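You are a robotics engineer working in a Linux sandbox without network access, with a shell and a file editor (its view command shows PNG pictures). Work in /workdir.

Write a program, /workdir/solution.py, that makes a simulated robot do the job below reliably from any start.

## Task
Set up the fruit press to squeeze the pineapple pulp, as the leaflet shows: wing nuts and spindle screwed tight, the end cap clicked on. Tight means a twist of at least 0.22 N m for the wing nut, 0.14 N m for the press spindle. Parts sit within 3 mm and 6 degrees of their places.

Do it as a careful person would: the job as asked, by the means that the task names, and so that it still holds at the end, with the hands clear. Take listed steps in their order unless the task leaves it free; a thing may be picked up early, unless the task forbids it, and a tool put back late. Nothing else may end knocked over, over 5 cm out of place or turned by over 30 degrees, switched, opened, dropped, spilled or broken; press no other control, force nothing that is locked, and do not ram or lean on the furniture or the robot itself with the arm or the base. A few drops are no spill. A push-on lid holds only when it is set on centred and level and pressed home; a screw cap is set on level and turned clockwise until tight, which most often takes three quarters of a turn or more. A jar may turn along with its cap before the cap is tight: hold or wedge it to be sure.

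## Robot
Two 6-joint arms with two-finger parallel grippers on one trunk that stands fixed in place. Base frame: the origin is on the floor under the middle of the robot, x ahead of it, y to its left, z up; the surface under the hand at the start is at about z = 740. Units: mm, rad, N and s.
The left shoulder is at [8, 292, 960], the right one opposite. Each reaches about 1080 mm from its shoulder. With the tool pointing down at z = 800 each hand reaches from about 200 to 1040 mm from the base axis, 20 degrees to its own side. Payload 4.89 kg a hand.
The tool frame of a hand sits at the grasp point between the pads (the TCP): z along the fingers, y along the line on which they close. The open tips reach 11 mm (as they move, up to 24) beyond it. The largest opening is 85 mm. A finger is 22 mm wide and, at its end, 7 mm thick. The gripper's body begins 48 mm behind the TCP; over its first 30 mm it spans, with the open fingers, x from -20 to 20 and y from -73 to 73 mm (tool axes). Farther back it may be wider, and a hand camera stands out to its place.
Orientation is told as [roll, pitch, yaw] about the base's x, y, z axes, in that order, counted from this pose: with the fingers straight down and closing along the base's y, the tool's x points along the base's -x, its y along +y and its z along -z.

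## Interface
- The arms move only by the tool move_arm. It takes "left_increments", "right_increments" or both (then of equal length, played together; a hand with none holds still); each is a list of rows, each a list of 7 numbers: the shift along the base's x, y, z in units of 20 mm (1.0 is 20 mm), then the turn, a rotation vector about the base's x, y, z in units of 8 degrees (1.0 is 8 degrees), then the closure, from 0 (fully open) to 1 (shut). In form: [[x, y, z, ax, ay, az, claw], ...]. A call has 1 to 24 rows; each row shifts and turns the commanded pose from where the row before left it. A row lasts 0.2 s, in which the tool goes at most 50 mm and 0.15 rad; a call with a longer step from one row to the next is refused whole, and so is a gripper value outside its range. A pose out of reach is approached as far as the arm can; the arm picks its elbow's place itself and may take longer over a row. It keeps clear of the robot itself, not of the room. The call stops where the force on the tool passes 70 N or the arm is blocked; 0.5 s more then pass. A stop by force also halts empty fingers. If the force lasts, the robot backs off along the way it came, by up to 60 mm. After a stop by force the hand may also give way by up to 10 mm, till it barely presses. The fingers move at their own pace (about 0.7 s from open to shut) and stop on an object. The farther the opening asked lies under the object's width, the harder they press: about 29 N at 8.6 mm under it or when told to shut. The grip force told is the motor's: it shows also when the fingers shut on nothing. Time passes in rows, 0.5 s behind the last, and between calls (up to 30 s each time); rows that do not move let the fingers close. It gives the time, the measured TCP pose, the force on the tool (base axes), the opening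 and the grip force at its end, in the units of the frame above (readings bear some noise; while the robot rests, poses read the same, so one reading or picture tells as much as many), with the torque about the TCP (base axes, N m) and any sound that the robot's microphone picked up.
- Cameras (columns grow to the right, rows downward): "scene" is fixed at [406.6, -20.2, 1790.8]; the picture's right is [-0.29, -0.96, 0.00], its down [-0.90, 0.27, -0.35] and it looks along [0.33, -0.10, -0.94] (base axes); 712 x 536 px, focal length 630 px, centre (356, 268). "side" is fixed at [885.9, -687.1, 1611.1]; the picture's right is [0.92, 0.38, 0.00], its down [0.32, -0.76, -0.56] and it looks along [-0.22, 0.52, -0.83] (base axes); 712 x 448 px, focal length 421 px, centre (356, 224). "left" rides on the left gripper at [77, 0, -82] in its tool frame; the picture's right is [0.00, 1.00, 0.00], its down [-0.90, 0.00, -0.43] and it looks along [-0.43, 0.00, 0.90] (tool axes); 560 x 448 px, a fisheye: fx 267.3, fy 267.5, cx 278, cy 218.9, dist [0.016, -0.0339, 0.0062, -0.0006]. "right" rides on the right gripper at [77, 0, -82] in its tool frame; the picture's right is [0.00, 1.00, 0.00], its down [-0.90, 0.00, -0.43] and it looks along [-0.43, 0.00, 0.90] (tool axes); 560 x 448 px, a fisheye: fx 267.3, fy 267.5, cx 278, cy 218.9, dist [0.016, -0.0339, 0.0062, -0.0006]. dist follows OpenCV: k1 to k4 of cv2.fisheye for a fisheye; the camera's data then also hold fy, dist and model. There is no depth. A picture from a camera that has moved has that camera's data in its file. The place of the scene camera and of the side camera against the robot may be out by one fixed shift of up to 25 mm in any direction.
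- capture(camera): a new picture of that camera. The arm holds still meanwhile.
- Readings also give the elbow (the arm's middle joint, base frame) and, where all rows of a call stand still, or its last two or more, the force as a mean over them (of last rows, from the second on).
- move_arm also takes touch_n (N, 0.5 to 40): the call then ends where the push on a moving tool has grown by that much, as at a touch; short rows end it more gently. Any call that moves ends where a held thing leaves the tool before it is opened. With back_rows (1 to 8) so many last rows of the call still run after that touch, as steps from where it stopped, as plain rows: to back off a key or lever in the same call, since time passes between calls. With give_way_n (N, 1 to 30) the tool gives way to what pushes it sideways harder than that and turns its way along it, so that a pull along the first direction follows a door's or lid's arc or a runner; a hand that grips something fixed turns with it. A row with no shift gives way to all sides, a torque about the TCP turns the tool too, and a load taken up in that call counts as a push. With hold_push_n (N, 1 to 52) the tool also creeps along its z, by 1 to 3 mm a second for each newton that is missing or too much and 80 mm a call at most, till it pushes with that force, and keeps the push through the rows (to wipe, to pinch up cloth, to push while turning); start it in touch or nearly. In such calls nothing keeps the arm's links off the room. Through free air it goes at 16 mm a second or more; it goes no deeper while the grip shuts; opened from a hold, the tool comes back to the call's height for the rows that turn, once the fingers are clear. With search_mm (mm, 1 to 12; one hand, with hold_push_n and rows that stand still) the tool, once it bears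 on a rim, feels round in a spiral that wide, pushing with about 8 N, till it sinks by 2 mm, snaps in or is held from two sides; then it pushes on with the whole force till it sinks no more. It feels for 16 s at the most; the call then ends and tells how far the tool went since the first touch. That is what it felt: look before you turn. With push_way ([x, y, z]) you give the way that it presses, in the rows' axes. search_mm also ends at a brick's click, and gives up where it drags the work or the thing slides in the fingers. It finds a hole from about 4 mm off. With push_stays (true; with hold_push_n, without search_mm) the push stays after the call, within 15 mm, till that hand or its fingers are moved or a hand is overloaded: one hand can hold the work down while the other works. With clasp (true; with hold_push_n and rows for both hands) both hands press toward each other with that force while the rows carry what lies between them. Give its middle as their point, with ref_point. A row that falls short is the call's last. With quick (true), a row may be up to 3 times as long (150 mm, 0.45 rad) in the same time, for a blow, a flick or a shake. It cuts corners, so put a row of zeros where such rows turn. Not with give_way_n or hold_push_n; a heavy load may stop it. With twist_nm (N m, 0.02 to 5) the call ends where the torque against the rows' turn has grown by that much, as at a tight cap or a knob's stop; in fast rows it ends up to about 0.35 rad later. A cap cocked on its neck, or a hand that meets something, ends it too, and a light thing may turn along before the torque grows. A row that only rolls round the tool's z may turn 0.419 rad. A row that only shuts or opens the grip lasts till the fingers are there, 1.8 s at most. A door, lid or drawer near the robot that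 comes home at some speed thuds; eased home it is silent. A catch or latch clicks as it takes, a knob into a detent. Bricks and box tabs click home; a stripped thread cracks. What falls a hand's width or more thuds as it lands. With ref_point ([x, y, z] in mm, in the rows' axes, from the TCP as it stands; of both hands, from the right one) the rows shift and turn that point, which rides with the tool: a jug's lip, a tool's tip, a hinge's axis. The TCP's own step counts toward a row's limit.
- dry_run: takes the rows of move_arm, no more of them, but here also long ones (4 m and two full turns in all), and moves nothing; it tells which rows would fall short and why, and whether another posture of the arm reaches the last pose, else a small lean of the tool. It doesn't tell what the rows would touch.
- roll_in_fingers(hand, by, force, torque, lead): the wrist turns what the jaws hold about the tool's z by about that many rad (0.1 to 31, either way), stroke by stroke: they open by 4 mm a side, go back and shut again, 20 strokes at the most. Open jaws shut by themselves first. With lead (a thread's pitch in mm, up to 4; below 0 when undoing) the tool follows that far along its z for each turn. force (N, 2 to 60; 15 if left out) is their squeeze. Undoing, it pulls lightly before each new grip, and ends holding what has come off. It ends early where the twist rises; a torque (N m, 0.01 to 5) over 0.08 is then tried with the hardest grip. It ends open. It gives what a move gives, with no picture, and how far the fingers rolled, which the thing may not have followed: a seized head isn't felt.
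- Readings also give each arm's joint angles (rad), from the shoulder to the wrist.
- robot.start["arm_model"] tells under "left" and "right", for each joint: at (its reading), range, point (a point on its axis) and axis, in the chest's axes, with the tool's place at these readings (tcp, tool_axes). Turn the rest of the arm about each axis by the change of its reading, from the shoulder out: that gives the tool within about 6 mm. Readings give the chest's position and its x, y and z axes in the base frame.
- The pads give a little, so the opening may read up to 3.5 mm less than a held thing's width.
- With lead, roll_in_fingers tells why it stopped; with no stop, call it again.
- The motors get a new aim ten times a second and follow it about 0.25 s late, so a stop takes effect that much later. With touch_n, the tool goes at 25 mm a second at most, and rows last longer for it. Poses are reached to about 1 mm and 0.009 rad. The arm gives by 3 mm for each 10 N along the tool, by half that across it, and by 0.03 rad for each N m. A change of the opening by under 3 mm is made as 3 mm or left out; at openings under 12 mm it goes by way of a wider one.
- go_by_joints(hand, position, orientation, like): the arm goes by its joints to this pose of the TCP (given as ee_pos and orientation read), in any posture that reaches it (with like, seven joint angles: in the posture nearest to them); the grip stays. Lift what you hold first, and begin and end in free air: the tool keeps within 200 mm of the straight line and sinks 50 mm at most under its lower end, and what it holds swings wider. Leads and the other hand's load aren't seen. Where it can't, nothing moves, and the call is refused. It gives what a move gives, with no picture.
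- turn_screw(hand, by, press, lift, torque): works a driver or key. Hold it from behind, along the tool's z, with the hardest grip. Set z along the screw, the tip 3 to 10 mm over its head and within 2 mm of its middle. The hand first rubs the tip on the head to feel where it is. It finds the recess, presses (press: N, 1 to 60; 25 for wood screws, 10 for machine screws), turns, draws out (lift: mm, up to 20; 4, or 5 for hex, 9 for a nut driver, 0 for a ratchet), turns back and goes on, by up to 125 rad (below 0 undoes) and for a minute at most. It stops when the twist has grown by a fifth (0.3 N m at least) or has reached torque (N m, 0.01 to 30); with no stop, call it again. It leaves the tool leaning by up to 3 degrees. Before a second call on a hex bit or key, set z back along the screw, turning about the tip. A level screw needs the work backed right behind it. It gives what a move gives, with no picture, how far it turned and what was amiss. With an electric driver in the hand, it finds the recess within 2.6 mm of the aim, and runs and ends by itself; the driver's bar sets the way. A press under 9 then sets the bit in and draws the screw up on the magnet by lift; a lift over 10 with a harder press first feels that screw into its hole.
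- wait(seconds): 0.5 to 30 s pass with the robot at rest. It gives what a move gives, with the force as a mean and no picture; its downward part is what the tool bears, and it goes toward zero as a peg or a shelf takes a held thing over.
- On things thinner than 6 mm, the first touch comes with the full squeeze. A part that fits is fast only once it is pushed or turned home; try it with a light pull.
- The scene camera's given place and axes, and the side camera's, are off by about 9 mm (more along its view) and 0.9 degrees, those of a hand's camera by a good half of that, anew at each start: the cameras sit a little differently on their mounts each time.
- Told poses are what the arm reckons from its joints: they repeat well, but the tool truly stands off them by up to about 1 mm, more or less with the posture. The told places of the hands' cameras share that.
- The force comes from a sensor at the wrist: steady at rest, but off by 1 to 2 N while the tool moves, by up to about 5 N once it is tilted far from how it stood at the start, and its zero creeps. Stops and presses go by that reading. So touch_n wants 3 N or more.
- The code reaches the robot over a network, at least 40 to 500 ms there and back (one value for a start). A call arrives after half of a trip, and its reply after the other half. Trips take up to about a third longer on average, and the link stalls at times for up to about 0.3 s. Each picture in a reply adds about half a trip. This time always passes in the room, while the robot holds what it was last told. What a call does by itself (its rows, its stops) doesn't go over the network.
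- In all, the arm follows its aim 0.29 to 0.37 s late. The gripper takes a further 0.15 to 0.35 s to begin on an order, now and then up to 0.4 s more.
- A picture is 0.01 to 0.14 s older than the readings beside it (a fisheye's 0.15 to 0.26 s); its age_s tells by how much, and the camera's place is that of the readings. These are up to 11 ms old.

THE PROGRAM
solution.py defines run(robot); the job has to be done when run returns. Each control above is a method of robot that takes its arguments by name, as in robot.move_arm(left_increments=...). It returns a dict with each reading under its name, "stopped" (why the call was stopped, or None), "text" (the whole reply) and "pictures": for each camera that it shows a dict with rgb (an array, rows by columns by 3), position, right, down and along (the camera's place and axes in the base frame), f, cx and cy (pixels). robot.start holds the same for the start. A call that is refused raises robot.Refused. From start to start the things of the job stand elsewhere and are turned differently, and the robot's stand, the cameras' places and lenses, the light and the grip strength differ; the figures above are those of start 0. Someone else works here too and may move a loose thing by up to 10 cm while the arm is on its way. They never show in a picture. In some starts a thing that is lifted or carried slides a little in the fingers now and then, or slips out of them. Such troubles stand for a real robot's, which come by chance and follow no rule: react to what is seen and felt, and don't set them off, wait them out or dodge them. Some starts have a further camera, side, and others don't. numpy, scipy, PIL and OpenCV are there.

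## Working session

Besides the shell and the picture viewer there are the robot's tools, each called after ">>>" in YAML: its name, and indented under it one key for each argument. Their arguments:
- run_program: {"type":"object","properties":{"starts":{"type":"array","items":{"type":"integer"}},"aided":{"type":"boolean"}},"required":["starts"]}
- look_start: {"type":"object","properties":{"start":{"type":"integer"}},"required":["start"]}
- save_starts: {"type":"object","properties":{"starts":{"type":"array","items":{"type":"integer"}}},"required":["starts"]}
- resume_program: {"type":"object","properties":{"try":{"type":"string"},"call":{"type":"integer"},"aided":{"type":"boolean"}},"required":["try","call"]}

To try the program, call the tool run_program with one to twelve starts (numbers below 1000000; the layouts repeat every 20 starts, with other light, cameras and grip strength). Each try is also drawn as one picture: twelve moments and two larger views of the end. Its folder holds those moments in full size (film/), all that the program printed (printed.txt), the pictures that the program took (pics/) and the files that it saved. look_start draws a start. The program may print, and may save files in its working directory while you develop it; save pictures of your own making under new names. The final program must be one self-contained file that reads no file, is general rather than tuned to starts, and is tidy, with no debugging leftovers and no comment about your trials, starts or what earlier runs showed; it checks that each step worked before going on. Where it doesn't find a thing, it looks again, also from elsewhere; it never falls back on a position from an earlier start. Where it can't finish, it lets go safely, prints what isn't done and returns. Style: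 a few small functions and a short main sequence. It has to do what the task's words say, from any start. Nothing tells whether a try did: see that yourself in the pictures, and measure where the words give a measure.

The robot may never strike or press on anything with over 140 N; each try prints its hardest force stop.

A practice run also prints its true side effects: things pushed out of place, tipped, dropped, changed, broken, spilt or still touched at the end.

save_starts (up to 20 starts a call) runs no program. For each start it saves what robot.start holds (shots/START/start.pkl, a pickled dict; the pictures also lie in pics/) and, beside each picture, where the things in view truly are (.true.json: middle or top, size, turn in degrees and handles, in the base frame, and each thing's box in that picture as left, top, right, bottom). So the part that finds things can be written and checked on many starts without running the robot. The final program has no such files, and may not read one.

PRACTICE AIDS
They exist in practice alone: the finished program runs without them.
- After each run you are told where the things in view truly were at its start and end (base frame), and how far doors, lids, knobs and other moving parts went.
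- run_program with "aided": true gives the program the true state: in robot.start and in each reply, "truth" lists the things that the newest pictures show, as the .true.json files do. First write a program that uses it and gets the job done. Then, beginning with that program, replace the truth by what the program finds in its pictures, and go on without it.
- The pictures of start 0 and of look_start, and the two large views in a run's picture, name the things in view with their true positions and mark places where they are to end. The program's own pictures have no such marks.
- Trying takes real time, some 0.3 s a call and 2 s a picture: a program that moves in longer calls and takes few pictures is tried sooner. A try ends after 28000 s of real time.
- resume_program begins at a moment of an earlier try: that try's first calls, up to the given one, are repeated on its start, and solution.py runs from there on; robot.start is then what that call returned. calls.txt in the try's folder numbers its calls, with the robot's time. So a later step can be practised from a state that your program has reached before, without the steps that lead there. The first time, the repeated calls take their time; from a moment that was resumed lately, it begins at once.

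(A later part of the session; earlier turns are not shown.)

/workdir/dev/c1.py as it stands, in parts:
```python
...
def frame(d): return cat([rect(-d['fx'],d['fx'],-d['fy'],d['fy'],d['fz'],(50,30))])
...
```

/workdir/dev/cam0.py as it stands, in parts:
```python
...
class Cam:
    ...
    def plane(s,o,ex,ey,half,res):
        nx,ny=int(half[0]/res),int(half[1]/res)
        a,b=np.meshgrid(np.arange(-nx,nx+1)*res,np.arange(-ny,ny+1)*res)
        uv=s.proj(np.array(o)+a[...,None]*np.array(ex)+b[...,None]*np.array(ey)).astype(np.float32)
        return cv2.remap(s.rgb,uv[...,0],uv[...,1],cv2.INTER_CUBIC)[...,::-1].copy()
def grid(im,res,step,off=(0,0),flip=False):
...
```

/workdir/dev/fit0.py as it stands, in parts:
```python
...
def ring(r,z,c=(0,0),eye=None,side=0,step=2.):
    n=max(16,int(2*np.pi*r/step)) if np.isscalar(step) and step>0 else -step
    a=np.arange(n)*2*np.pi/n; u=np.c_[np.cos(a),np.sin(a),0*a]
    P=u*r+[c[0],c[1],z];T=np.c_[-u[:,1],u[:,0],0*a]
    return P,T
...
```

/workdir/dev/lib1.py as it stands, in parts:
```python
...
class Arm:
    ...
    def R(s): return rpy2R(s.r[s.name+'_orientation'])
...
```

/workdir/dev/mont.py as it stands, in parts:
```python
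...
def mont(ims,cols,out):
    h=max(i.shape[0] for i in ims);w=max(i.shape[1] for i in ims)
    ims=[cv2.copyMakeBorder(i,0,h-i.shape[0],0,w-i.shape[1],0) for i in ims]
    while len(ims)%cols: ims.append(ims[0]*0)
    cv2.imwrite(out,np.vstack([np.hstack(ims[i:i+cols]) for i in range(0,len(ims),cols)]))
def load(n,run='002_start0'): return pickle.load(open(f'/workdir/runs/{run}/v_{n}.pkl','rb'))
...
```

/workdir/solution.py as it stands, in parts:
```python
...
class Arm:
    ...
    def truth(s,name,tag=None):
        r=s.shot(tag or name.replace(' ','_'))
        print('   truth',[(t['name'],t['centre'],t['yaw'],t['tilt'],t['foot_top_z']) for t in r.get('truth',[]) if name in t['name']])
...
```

```bash
cd /workdir/dev && cat > h1.py <<'E'
from cam0 import *; from mont import *
fix=pickle.load(open('fix0.pkl','rb'))['left']
ims=[]
for n,ax in[('0_85',0),('90_85',1),('90_40',1),('90_10',1)]:
    v=load(n,'009_start0');cam=Cam(v['pic'],fix);R=v['R']
    im=cam.plane(v['p']-80*R[:,2],R[:,ax],R[:,2],(130,120),.5)
    ims.append(grid(im,.5,10,(0,-80)))
mont(ims,2,'/tmp/a.png')
E
python h1.py
```

```text
(no output)
```

View /tmp/a.png

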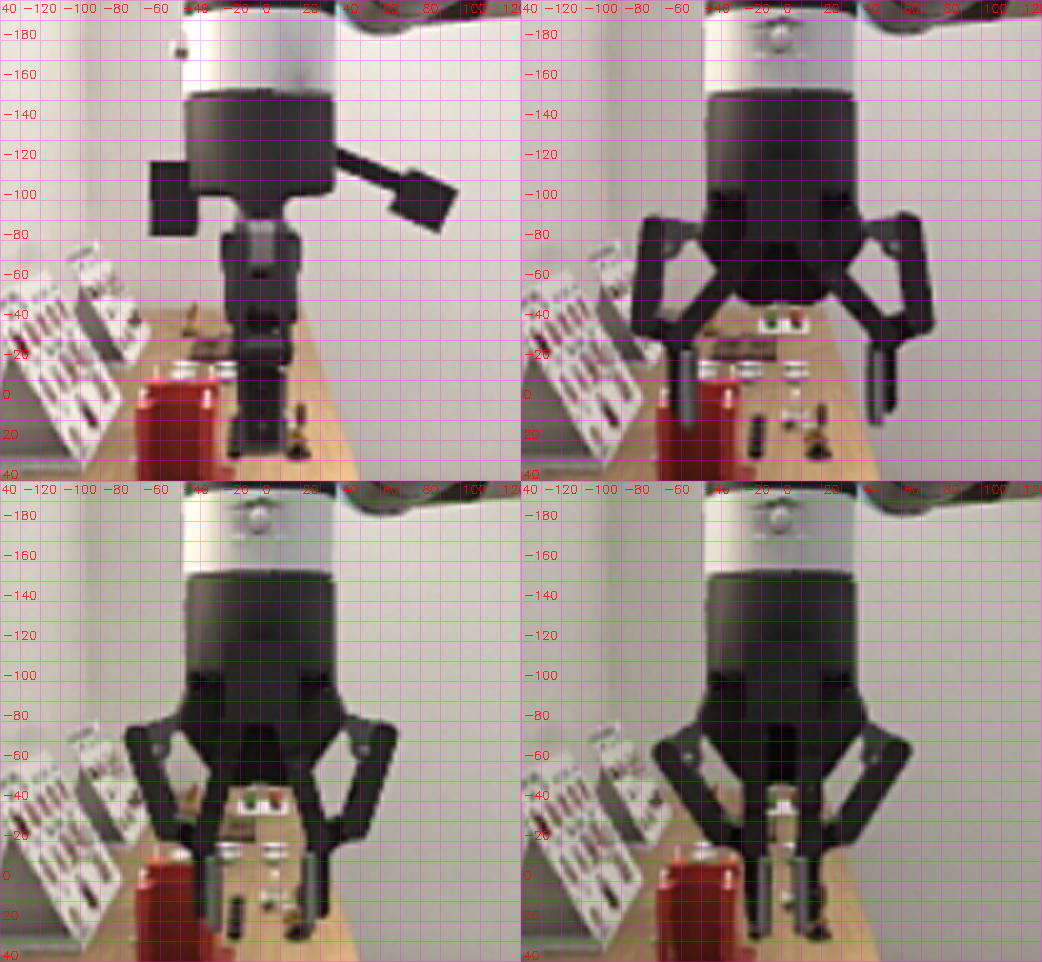

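```bash
cd /workdir && df -h . | tail -1 && cat runs/009_start0/pics/*left.json | head -40; cd dev; python - <<'E'
from fit0 import *
fix=pickle.load(open('fix0.pkl','rb'))
V=[v for v in S if v['name']=='pan'];print([(v['arm'],v['yaw'],v['tilt']) for v in V], V[0].keys())
ims=[]
for v in V[:6]:
    cam=Cam(v['pic'],fix[v['arm']]);E=ring(63,766,(0,0))
    t=[t for t in v['truth'] if 'pan' in t['name']][0] if 'truth' in v else None
    print(t)
    ims.append(v['pic']['rgb'][...,::-1])
mont(ims,3,'/tmp/a.png')
E
```

```text
/dev/vda        252G  1.7G   80G   3% /
{"position": [478.4, 74.7, 1162.6], "right": [0.0008, 1.0, -0.0003], "down": [0.9029, -0.0005, 0.4299], "along": [0.4299, -0.0006, -0.9029], "f": 267.3, "cx": 278.0, "cy": 218.9, "fy": 267.5, "dist": [0.016, -0.0339, 0.0062, -0.0006], "model": "fisheye", "age_s": 0.218}{"position": [600.5, 221.6, 1213.0], "right": [1.0, -0.0037, 0.0035], "down": [-0.004, -0.1636, 0.9865], "along": [-0.003, -0.9865, -0.1637], "f": 267.3, "cx": 278.0, "cy": 218.9, "fy": 267.5, "dist": [0.016, -0.0339, 0.0062, -0.0006], "model": "fisheye", "age_s": 0.21}{"position": [600.5, 221.6, 1213.1], "right": [1.0, -0.0037, 0.0035], "down": [-0.004, -0.1636, 0.9865], "along": [-0.003, -0.9865, -0.1637], "f": 267.3, "cx": 278.0, "cy": 218.9, "fy": 267.5, "dist": [0.016, -0.0339, 0.0062, -0.0006], "model": "fisheye", "age_s": 0.211}{"position": [600.5, 221.6, 1213.0], "right": [1.0, -0.0037, 0.0035], "down": [-0.004, -0.1636, 0.9865], "along": [-0.003, -0.9865, -0.1636], "f": 267.3, "cx": 278.0, "cy": 218.9, "fy": 267.5, "dist": [0.016, -0.0339, 0.0062, -0.0006], "model": "fisheye", "age_s": 0.241}{"position": [600.5, 221.6, 1213.0], "right": [1.0, -0.0037, 0.0035], "down": [-0.004, -0.1636, 0.9865], "along": [-0.003, -0.9865, -0.1636], "f": 267.3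, "cx": 278.0, "cy": 218.9, "fy": 267.5, "dist": [0.016, -0.0339, 0.0062, -0.0006], "model": "fisheye", "age_s": 0.228}{"position": [600.5, 221.6, 1213.0], "right": [1.0, -0.0037, 0.0035], "down": [-0.004, -0.1636, 0.9865], "along": [-0.003, -0.9865, -0.1636], "f": 267.3, "cx": 278.0, "cy": 218.9, "fy": 267.5, "dist": [0.016, -0.0339, 0.0062, -0.0006], "model": "fisheye", "age_s": 0.224}[('left', 0, 20), ('left', 0, 20), ('left', -20, 60), ('left', -70, 35), ('left', -130, 35)] dict_keys(['name', 'arm', 'yaw', 'tilt', 'pic', 'p', 'R', 'truth'])
{'name': 'juice pan', 'centre': [939.0, 59.0, 753.0], 'size': [130.0, 162.0, 26.0], 'yaw': 106.0, 'tilt': 0, 'foot_top_z': [740.0, 766.0]}
{'name': 'juice pan', 'centre': [939.0, 59.0, 753.0], 'size': [130.0, 162.0, 26.0], 'yaw': 106.0, 'tilt': 0, 'foot_top_z': [740.0, 766.0]}
{'name': 'juice pan', 'centre': [939.0, 59.0, 753.0], 'size': [130.0, 162.0, 26.0], 'yaw': 106.0, 'tilt': 0, 'foot_top_z': [740.0, 766.0]}
{'name': 'juice pan', 'centre': [939.0, 59.0, 753.0], 'size': [130.0, 162.0, 26.0], 'yaw': 106.0, 'tilt': 0, 'foot_top_z': [740.0, 766.0]}
{'name': 'juice pan', 'centre': [939.0, 59.0, 753.0], 'size': [130.0, 162.0, 26.0], 'yaw': 106.0, 'tilt': 0, 'foot_top_z': [740.0, 766.0]}
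```

View /tmp/a.png

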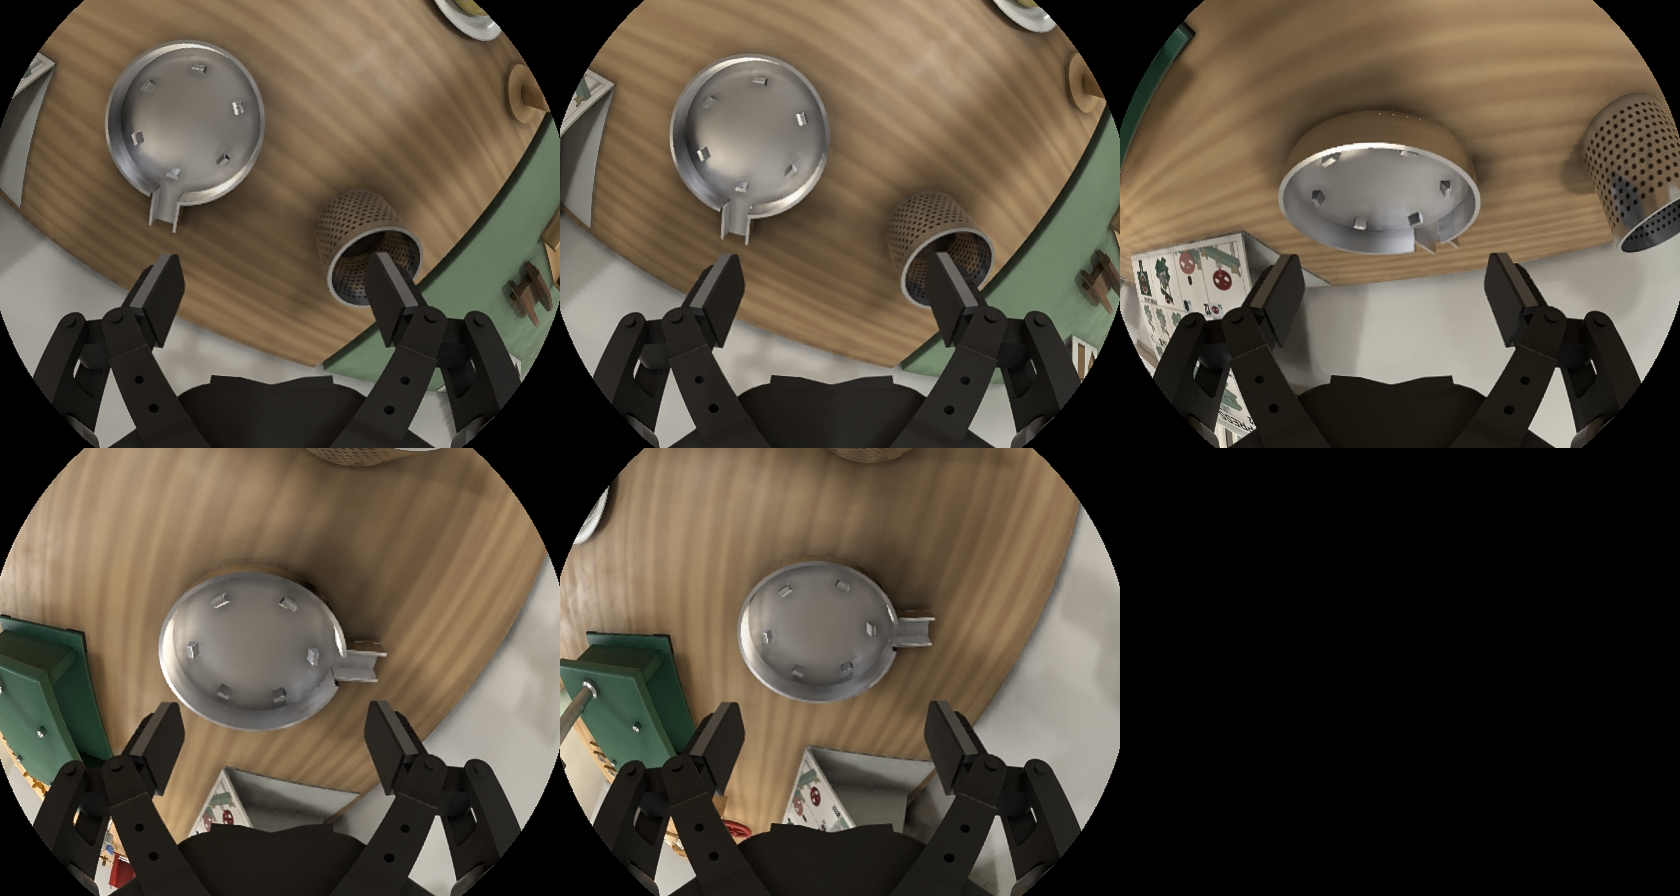

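```bash
mkdir -p /workdir/src && cd /workdir/src
cat > a_head.py <<'E'
"""Sets up the fruit press in the order of its leaflet.

A pose is [x, y, z, roll, pitch, yaw] in mm and degrees, in the base frame. A part's own frame
stands at the middle of its foot. A hand's own frame stands at the TCP, with z up the wrist, y along
the closing line and x pointing away from the hand camera.
"""
from dataclasses import dataclass, field

import cv2
import numpy as np
from scipy.optimize import least_squares
from scipy.spatial.transform import Rotation

TABLE = 740.0


class Trouble(Exception):
    """A step did not work out."""


# ---------------------------------------------------------------- poses

def pose(x=0.0, y=0.0, z=0.0, roll=0.0, pitch=0.0, yaw=0.0):
    return np.array([x, y, z, roll, pitch, yaw], float)


def axes(q):
    (cr, cp, cy), (sr, sp, sy) = np.cos(np.radians(q[3:])), np.sin(np.radians(q[3:]))
    return np.array([[cy * cp, cy * sp * sr - sy * cr, cy * sp * cr + sy * sr],
                     [sy * cp, sy * sp * sr + cy * cr, sy * sp * cr - cy * sr],
                     [-sp, cp * sr, cp * cr]])


def angles(m):
    return np.degrees([np.arctan2(m[2, 1], m[2, 2]), -np.arcsin(m[2, 0]), np.arctan2(m[1, 0], m[0, 0])])


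def carried(q, points):
    """Points given in the frame q, in the base frame."""
    return np.asarray(points, float) @ axes(q).T + q[:3]


def compose(a, b):
    return np.r_[carried(a, b[:3]), angles(axes(a) @ axes(b))]


def inverse(q):
    return np.r_[-q[:3] @ axes(q), angles(axes(q).T)]


def wrap(angle, period=360.0):
    return (angle + period / 2) % period - period / 2


def apart(a, b):
    """Level distance between two poses."""
    return np.hypot(*(a[:2] - b[:2]))


E
cat > d_hand.py <<'E'
# ---------------------------------------------------------------- arms

def fingertip(opening):
    """How far the fingers reach beyond the TCP."""
    return np.sqrt(57.15 ** 2 - (opening / 2 - 5) ** 2) - 32.1


class Hand:
    def __init__(self, robot, name):
        self.robot, self.name = robot, name
        self.side = 1 if name == "left" else -1
        self.shoulder = np.array([60.0, 420.0 * self.side, 960.0])
        self.reply = robot.start
        self.asked = 85.0
        self.mount = np.zeros(6)

    def read(self, what):
        return np.array(self.reply[f"{self.name}_{what}"], float)

    @property
    def pose(self):
        return self.unwound(np.r_[self.read("ee_pos"), np.degrees(self.read("orientation"))])

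    def heading(self, point):
        """Direction of the arm's plane when its wrist is over the point."""
        x, y = point[:2] - self.shoulder[:2]
        return np.degrees(np.arctan2(y, x) + self.side * np.arcsin(134 / max(np.hypot(x, y), 135)))

    def unwound(self, q):
        """The same pose, with the yaw inside the range of the last joint."""
        return np.r_[q[:5], self.heading(q) + wrap(q[5] - self.heading(q))]

    def joints(self, q):
        """Middle of the wrist and the forearm's end, for a hand at q."""
        up = axes(q)[:, 2]
        wrist = q[:3] + 242 * up
        turn = np.radians(self.heading(wrist))
        across = np.array([-np.sin(turn), np.cos(turn), 0])
        out = np.cross(across, up)
        return wrist, wrist - 100 * out / np.linalg.norm(out) + 134 * self.side * across

    def slack(self, q):
        """Reach that is left over at q."""
        return 816 - np.linalg.norm(self.joints(q)[1] - self.shoulder)

    def raised(self, q, z):
        """q at the height z, drawn towards the shoulder as far as the reach demands."""
        q = np.r_[q[:2], z, q[3:]]
        inward = (self.shoulder[:2] - q[:2]) / apart(self.shoulder, q)
        for _ in range(3):
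            q[:2] += inward * max(0, 8 - self.slack(q))
        return q

    def play(self, poses, rest=0, **options):
        """Runs the rows that lead along the poses. Tells why it stopped, if it did."""
        claw = float(np.clip(1 - self.asked / 85, 0, 1))
        rows = []
        for a, b in zip(poses, poses[1:]):
            turn = Rotation.from_matrix(axes(b) @ axes(a).T).as_rotvec(degrees=True)
            rows.append([*((b[:3] - a[:3]) / 20).tolist(), *(turn / 8).tolist(), claw])
        rows += [[0.0] * 6 + [claw]] * rest
        for i in range(0, len(rows), 24):
            self.reply = self.robot.move_arm(**{f"{self.name}_increments": rows[i:i + 24]}, **options)
            if self.reply["stopped"]:
                break
        return self.reply["stopped"]

    def move(self, *goals, step=40.0, turn=8.0, rest=1, **options):
        """Goes through the goals on straight lines, by at most step mm and turn degrees a row."""
        poses = [self.pose]
        for goal in goals:
            way = goal - poses[-1]
            rows = int(np.ceil(max(np.linalg.norm(way[:3]) / step, np.linalg.norm(way[3:]) / turn, 1)))
            poses += list(np.linspace(poses[-1], goal, rows + 1)[1:])
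        return self.play(poses, rest, **options)

    def go(self, *goals, **options):
        """A move through free air, which has to arrive."""
        stopped = self.move(*goals, **options)
        miss = self.pose - goals[-1]
        if stopped or np.linalg.norm(miss[:3]) > 4 or np.abs(wrap(miss[3:])).max() > 3:
            raise Trouble(f"the {self.name} hand did not arrive ({stopped or 'out of reach'})")

    def grip(self, opening):
        self.asked = opening
        self.play([], rest=1)
        return self.read("opening")

    def way_up(self, q, height):
        levels = np.linspace(q[2], max(height, q[2]), 5)
        return [q] + [self.raised(q, z) for z in levels[1:]]

    def travel(self, goal, height):
        """Up to the height, across, and down to the goal."""
        self.go(*self.way_up(self.pose, height)[1:], *self.way_up(goal, height)[::-1], rest=2)


E
cat > b_parts.py <<'E'
# ---------------------------------------------------------------- the parts

@dataclass
class Grip:
    """Where the fingers take a part, in its own frame."""
    width: float                # of the part between the pads
    gap: float                  # opening on the way to it
    height: float               # at which the pads' middle line meets it
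    floor: float                # lowest that a fingertip may go
    spots: tuple = tuple((0, 0, yaw) for yaw in range(0, 360, 15))
    squeeze: float = 12.0       # opening asked, under the width


@dataclass
class Part:
    name: str
    blocks: list                # x, y, half length, half width, corner radius, top
    period: float = 0           # turn after which it looks the same; 0 if it is round
    grip: Grip = None


def on_wall(radius, turns):
    return tuple((radius * np.sin(np.radians(t)), -radius * np.cos(np.radians(t)), t + flip)
                 for t in turns for flip in (0, 180))


ALONG = ((0, 0, 0), (0, 0, 180))
ACROSS = ((0, 0, 90), (0, 0, -90))
FRAME = Part("frame", [(0, 0, 111, 70, 0, 66), (90, 0, 0, 0, 8, 240), (-90, 0, 0, 0, 8, 240)], 360)
GLASS = Part("glass", [(0, 0, 0, 0, 27, 50)], 0, Grip(54, 78, 42, 24))
PAN = Part("pan", [(0, 0, 0, 0, 65, 26), (0, -80, 12, 17, 0, 18)], 360,
           Grip(3, 15, 18, 10, on_wall(63.5, (180, 158, -158, 28, -28))))
PULP = Part("pulp", [(0, 0, 0, 0, 29, 36)], 0, Grip(58, 76, 20, 9, squeeze=4))
SLEEVE = Part("sleeve", [(0, 0, 0, 0, 40, 70)], 0, Grip(80, 85, 59, 46))
PISTON = Part("piston", [(0, 0, 0, 0, 36, 8), (0, 0, 0, 0, 13, 46)], 0, Grip(26, 44, 37, 26))
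BAR = Part("crossbar", [(0, 0, 108, 16, 0, 24)], 180, Grip(32, 48, 10, 2.5, ALONG))
BOARD = Part("board", [(0, 0, 125, 35, 0, 8)], 360)
WASHER = Part("washer", [(0, 0, 0, 0, 12, 4)], 0, Grip(24, 38, 2, -1.5))
NUT = Part("wing nut", [(0, 0, 17, 0, 4, 21), (0, 0, 0, 0, 9, 11)], 180, Grip(18, 34, 7, 2.5, ALONG))
SPINDLE = Part("spindle", [(0, 0, 0, 0, 15, 112)], 0, Grip(30, 48, 76, 66))
WHEEL = Part("wheel", [(0, 0, 0, 0, 47, 16)], 0, Grip(26, 40, 13, 9))
CAP = Part("cap", [(0, 0, 0, 0, 11, 19)], 0, Grip(21, 36, 11, 4))


E
cat > e_plan.py <<'E'
# ---------------------------------------------------------------- choosing a grasp

def hand_balls(opening):
    """Balls (x, y, z, radius) that cover the gripper and its camera."""
    y, z = opening / 2, -fingertip(opening)
    finger = [(4, y + 6, z + 7, 7), (-4, y + 6, z + 7, 7), (0, y + 6, z + 24, 11),
              (0, y + 20, z + 55, 15), (0, 54, 72, 18), (0, 15, 70, 22)]
    mirrored = [(bx, -by, bz, r) for bx, by, bz, r in finger]
    return np.array(finger + mirrored + [(40, 0, 98, 24), (0, 0, 128, 44), (-81, 0, 96, 23)])


def obstacles(things):
    """Upright blocks (x, y, cos, sin, half length, half width, radius, top) of (part, pose) pairs."""
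    return np.array([(*carried(q, (x, y, 0))[:2], *axes(q)[:2, 0], a, b, r, q[2] + top)
                     for part, q in things for x, y, a, b, r, top in part.blocks])


def gaps(hand, q, balls, blocks):
    """Free distance from each ball of the hand and the arm's end to the nearest block."""
    wrist, forearm = hand.joints(q)
    back = (hand.shoulder - forearm) / np.linalg.norm(hand.shoulder - forearm)
    arm = [wrist, (wrist + forearm) / 2, forearm, forearm + 100 * back, forearm + 200 * back]
    x, y, z = np.vstack([carried(q, balls[:, :3]), arm]).T[:, :, None]
    bx, by, cos, sin, a, b, r, top = blocks.T
    along, across = (x - bx) * cos + (y - by) * sin, (y - by) * cos - (x - bx) * sin
    level = np.hypot(np.maximum(abs(along) - a, 0), np.maximum(abs(across) - b, 0)) - r
    return np.hypot(np.maximum(level, 0), np.maximum(z - top, 0)).min(1) - np.r_[balls[:, 3], [55] * len(arm)]


def awkwardness(hand, q, rise, balls, blocks):
    """Cost of coming straight down to q from rise above it."""
    twist = abs(q[5] - hand.heading(q))
    cost = twist / 90 + 1000 * (twist > 160) + max(0, 22 - hand.slack(q + pose(z=rise))) ** 2 / 10
    if cost < 1000:
        for via in hand.way_up(q, 1040)[:4]:
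            cost += (np.maximum(0, 14 - gaps(hand, via, balls, blocks)) ** 2).sum() / 40
    return cost


def grasp(grip, spot, lean):
    """The hand's pose in the part's frame."""
    sin, cos = np.sin(np.radians(lean)), np.cos(np.radians(lean))
    beyond = (grip.height - grip.floor - 11 * abs(sin)) / cos
    return compose(pose(spot[0], spot[1], grip.height, 0, -lean, spot[2]), pose(z=fingertip(grip.width) - beyond))


E
cat > ../build.sh <<'E'
#!/bin/sh
cd /workdir; cat src/[a-e]_*.py "$@" > solution.py
E
chmod +x ../build.sh
cat > ../dev/sol.py <<'E'
import glob
exec(''.join(open(f).read() for f in sorted(glob.glob('/workdir/src/[a-e]_*.py'))))
NAMES={'press frame':FRAME,'juice glass':GLASS,'juice pan':PAN,'perforated sleeve':SLEEVE,'pineapple pulp bundle':PULP,'wooden piston':PISTON,'crossbar':BAR,'thick washer':WASHER,'hand wheel':WHEEL,'wing nut':NUT,'press spindle':SPINDLE,'end cap':CAP,'parts board':BOARD}
def from_truth(T):
    out=[]
    for t in T:
        if t['name'] not in NAMES: continue
        p=NAMES[t['name']];q=pose(*t['centre'][:2],t['foot_top_z'][0],yaw=t['yaw'])
        if p is FRAME: q=compose(q,pose(y=34))
        if p is PAN: q=compose(q,pose(y=16))
        out.append((p,q))
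    return out
class Fake: start={}
E
cat > ../dev/p1.py <<'E'
from sol import *; from layouts import truth
import time
H=[Hand(Fake,'left'),Hand(Fake,'right')]
seats=[(GLASS,pose(0,-105,6),60),(PAN,pose(z=66),40),(PULP,pose(z=69),50),(SLEEVE,pose(z=69),50),(PISTON,pose(z=105),45),(BAR,pose(z=200),42),(WASHER,pose(90,0,218),24),(WASHER,pose(-90,0,218),24),(NUT,pose(90,0,222),20),(NUT,pose(-90,0,222),20),(SPINDLE,pose(z=158),72),(WHEEL,pose(z=242),34),(CAP,pose(z=259),17)]
for s in range(20):
    T=from_truth(truth(s));F=[q for p,q in T if p is FRAME][0];o=f'{s:2d}';t0=time.time()
    for part,seat,rise in seats:
        k=[i for i,(p,q) in enumerate(T) if p is part]
        if not k: o+=' -';continue
        _,q=T.pop(k[0]);B=obstacles([t for t in T if t[0] is not BOARD or part not in(WASHER,NUT,CAP)]);g=part.grip;best=[]
        balls=hand_balls(g.gap);goal=compose(F,seat)
        for h in H:
            for lean in(0,8,-8,15,-15,22,-22,28,-28):
                sp=g.spots
                pk=[awkwardness(h,h.unwound(compose(q,grasp(g,x,lean))),45,balls,B) for x in sp]
                if min(pk)>1000: continue
                sw=[0] if part not in(NUT,SPINDLE) else [0,-45,-90] if lean else [0,-90,-180] if part is NUT else [0,-150,-300]
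                def pl(x,turn):
                    p0=h.unwound(compose(compose(goal,pose(yaw=turn)),grasp(g,x,lean)))
                    return max(awkwardness(h,np.r_[compose(compose(goal,pose(yaw=turn+a)),grasp(g,x,lean))[:5],p0[5]+a],rise if a==0 else 15,balls,B) for a in sw),p0
                if part in(PAN,BAR): c=[(pk[i]+pl(x,t)[0],i,t) for i,x in enumerate(sp) for t in range(0,360,part.period)]
                else: i=int(np.argmin(pk));c=[(pk[i]+pl(sp[i],t)[0],i,t) for t in range(0,360,15)]
                c,i,t=min(c);best.append((c+abs(lean)/5+(3 if lean else 0),h,lean,sp[i],t))
                if lean==0 and c<3: break
        c,h,lean,x,t=min(best,key=lambda b:b[0])
        a=h.unwound(compose(q,grasp(g,x,lean)));b=h.unwound(compose(compose(goal,pose(yaw=t)),grasp(g,x,lean)))
        o+=f' {part.name[:3]}:{h.name[0].upper()}{lean if lean else ""}'+(f'(c{c:.0f} g{gaps(h,a,balls,B).min():.0f}/{gaps(h,b,balls,B).min():.0f} s{h.slack(a+pose(z=45)):.0f}/{h.slack(b+pose(z=rise)):.0f})' if c>6 else '')
    print(o,f'{time.time()-t0:.0f}s')
E
cd ../dev && python p1.py
```

```text
 0 gla:R pan:L pul:L sle:L pis:L cro:R was:R(c6 g13/6 s428/156) was:R win:R(c10 g12/7 s437/154) win:R(c14 g5/7 s432/97) spi:R whe:R cap:R 6s
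 1 gla:L pan:L pul:L sle:L pis:L cro:L was:L was:R win:R(c9 g11/7 s399/145) win:R(c14 g5/7 s401/55) spi:R whe:R cap:R 7s
 2 gla:R pan:L pul:R sle:L pis:L cro:R was:R(c6 g15/6 s439/201) was:R(c6 g15/6 s451/128) win:R(c10 g11/7 s459/199) win:R(c14 g5/7 s460/126) spi:R whe:R cap:R 6s
 3 gla:L pan:L pul:L sle:L pis:L cro:R was:L(c6 g20/6 s25/140) was:R(c6 g14/6 s473/254) win:R(c10 g11/7 s471/214) win:R(c15 g5/7 s463/251) spi:R whe:R cap:R 5s
 4 gla:L pan:L pul:L sle:L pis:L cro:R was:R(c6 g14/6 s434/314) was:R win:R(c10 g10/7 s460/312) win:R(c14 g5/7 s463/180) spi:R whe:R cap:R 7s
 5 gla:R pan:L pul:R sle:L pis:R cro:R was:R(c6 g14/6 s388/139) was:R(c6 g15/6 s400/59) win:R(c10 g11/7 s408/137) win:R(c14 g5/7 s410/57) spi:R whe:R cap:R 5s
 6 gla:R pan:R pul:L sle:L pis:R cro:R was:R(c6 g15/6 s399/115) was:L(c6 g22/6 s41/47) win:R(c10 g11/7 s440/113) win:R(c15 g4/7 s452/69) spi:R whe:R cap:R 7s
 7 gla:R pan:L pul:L sle:L pis:R cro:R was:L(c6 g20/6 s185/73) was:L win:R(c10 g11/7 s533/224) win:R(c14 g5/7 s534/143) spi:R whe:R cap:R 7s
 8 gla:L pan:L pul:R sle:L pis:L cro:R was:R(c6 g14/6 s284/23) was:R win:L(c10 g11/7 s102/181) win:R(c16 g4/7 s379/116) spi:R whe:R cap:R 6s
 9 gla:L pan:L pul:R sle:L15(c7 g73/19 s153/19) pis:L15(c6 g252/17 s306/23) cro:R was:R(c6 g14/6 s328/76) was:R15(c11 g15/7 s412/40) win:R(c9 g12/7 s353/74) win:R28(c18 g5/8 s487/81) spi:R8 whe:R8 cap:R8 7s
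10 gla:L pan:L pul:L sle:L pis:L cro:R was:R(c6 g14/6 s487/314) was:R(c6 g15/6 s510/183) win:R(c10 g10/7 s533/311) win:R(c14 g5/7 s545/181) spi:R whe:R cap:R 8s
11 gla:L pan:L pul:R sle:L pis:L cro:R was:L(c6 g14/6 s231/212) was:L win:R(c10 g11/7 s435/74) win:R(c14 g5/7 s456/181) spi:R whe:R cap:R 7s
12 gla:R pan:L pul:L sle:L pis:L cro:R was:R(c6 g14/6 s451/126) was:R win:R(c10 g11/7 s478/125) win:R(c14 g5/7 s482/69) spi:R whe:R cap:R 6s
13 gla:L pan:L pul:L sle:L pis:L cro:R was:L(c6 g14/6 s162/173) was:R win:R(c10 g11/7 s442/75) win:R(c14 g5/7 s450/191) spi:R whe:R cap:R 7s
14 gla:L pan:L pul:L sle:L pis:L cro:L22(c9 g28/29 s28/121) was:L8(c10 g16/6 s150/27) was:L win:R8(c13 g11/8 s337/32) win:R28(c17 g6/8 s438/61) spi:R15(c7 g68/48 s109/26) whe:R15(c6 g103/53 s164/40) cap:R15(c6 g247/60 s399/41) 8s
15 gla:L pan:L pul:R sle:L pis:L cro:R was:R(c6 g14/6 s399/198) was:R(c6 g15/6 s429/139) win:R(c10 g11/7 s459/196) win:R(c15 g4/7 s481/137) spi:R whe:R cap:R 7s
16 gla:R pan:L pul:L sle:L pis:L cro:R22(c9 g62/29 s251/20) was:R8(c11 g14/6 s357/50) was:L win:R8(c13 g11/8 s392/39) win:R28(c17 g6/8 s490/30) spi:R22(c8 g90/51 s172/43) whe:R15(c6 g121/52 s187/33) cap:R15(c6 g278/59 s433/34) 8s
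17 gla:L pan:L pul:L sle:R pis:L cro:R was:R(c6 g14/6 s446/280) was:R(c6 g14/6 s456/134) win:R(c10 g11/7 s462/277) win:R(c14 g5/7 s461/132) spi:R whe:R cap:R 7s
18 gla:R pan:L15(c7 g82/12 s142/36) pul:L sle:L15(c6 g49/19 s22/101) pis:L cro:R was:R(c7 g14/6 s324/169) was:R(c6 g14/6 s331/104) win:R(c10 g11/7 s334/167) win:R(c14 g5/7 s332/102) spi:R whe:R cap:R 6s
19 gla:R pan:L pul:R sle:L8 pis:L8 cro:R8(c6 g47/49 s450/30) was:R(c6 g15/6 s264/49) was:L win:R(c10 g11/7 s318/48) win:L(c14 g5/7 s53/26) spi:R8 whe:R8 cap:R8 8s
```

```bash
cd /workdir && cat > dev/x_truth.py <<'E'
import pickle
NAMES={'press frame':FRAME,'juice glass':GLASS,'juice pan':PAN,'perforated sleeve':SLEEVE,'pineapple pulp bundle':PULP,'wooden piston':PISTON,'crossbar':BAR,'thick washer':WASHER,'hand wheel':WHEEL,'wing nut':NUT,'press spindle':SPINDLE,'end cap':CAP,'parts board':BOARD}
def from_truth(T):
    out=[]
    for t in T:
        if t['name'] not in NAMES: continue
        p=NAMES[t['name']];q=pose(*t['centre'][:2],t['foot_top_z'][0],yaw=t['yaw'])
        if p is FRAME: q=compose(q,pose(y=34))
        if p is PAN: q=compose(q,pose(y=16))
        out.append((p,q))
    return out
E
cat > dev/x_collect.py <<'E'
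def run(robot):
    H=[Hand(robot,'left'),Hand(robot,'right')];D=[];T=[]
    def learn(tr):
        for p,q in from_truth(tr):
            T[:]=[t for t in T if not(t[0] is p and(p not in(WASHER,NUT) or apart(t[1],q)<20))]+[(p,q)]
    def shot(h,tag):
        r=robot.capture(camera=h.name);pic=dict(r['pictures'][h.name]);pic['png']=cv2.imencode('.png',pic.pop('rgb'))[1]
        learn(r['truth']);D.append(dict(tag=tag,arm=h.name,pic=pic,q=h.pose,w=float(h.read('opening')),truth=r['truth'],j=h.read('joint angles')))
    def park(h): h.travel(pose(450,470*h.side,1080),1040)
    learn(robot.start['truth'])
    try:
        for h in H: park(h)
        for h in H:
            for x,y in[(540,400),(790,400),(790,120),(540,120)]:
                h.travel(pose(x,y*h.side,1040),1040);shot(h,'survey')
            F=[q for p,q in T if p is FRAME][0]
            for a in(-120,0,120):
                h.travel(h.raised(pose(*F[:2],yaw=h.heading(F)+a),1040),1040);shot(h,'calib')
            for part in([GLASS,PAN,PULP,SLEEVE,PISTON] if h.side>0 else [BAR,WASHER,NUT,CAP,SPINDLE,WHEEL]):
                def plan():
                    q=[q for p,q in T if p is part][0];B=obstacles([t for t in T if t[1] is not q]);g=part.grip;balls=hand_balls(g.gap)
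                    c=[(awkwardness(h,a,55,balls,B)+abs(lean)/5,a) for lean in(0,15,-15,28) for x in g.spots for a in[h.unwound(compose(q,grasp(g,x,lean)))]]
                    return min(c,key=lambda c:c[0])[1],balls,B,q
                a,balls,B,q=plan();h.asked=part.grip.gap
                h.travel(h.raised(a,1040),1040);shot(h,'high '+part.name)
                a,balls,B,q=plan();a=a+pose(z=55)
                h.travel(a,1040);shot(h,'hover '+part.name)
                for t in(180,120,-120):
                    b=h.unwound(a+pose(yaw=t));b[4]=0
                    if abs(b[5]-h.heading(b))>168: b[5]=h.heading(b)+np.clip(b[5]-h.heading(b),-165,165)
                    if all(gaps(h,v,balls,B).min()>15 and h.slack(v)>10 for v in np.linspace(a,b,12)):
                        h.go(b,rest=2);shot(h,'other '+part.name);break
            h.asked=85;park(h)
    finally: pickle.dump(D,open('data.pkl','wb'))
E
./build.sh dev/x_truth.py dev/x_collect.py
```

```text
(no output)
```

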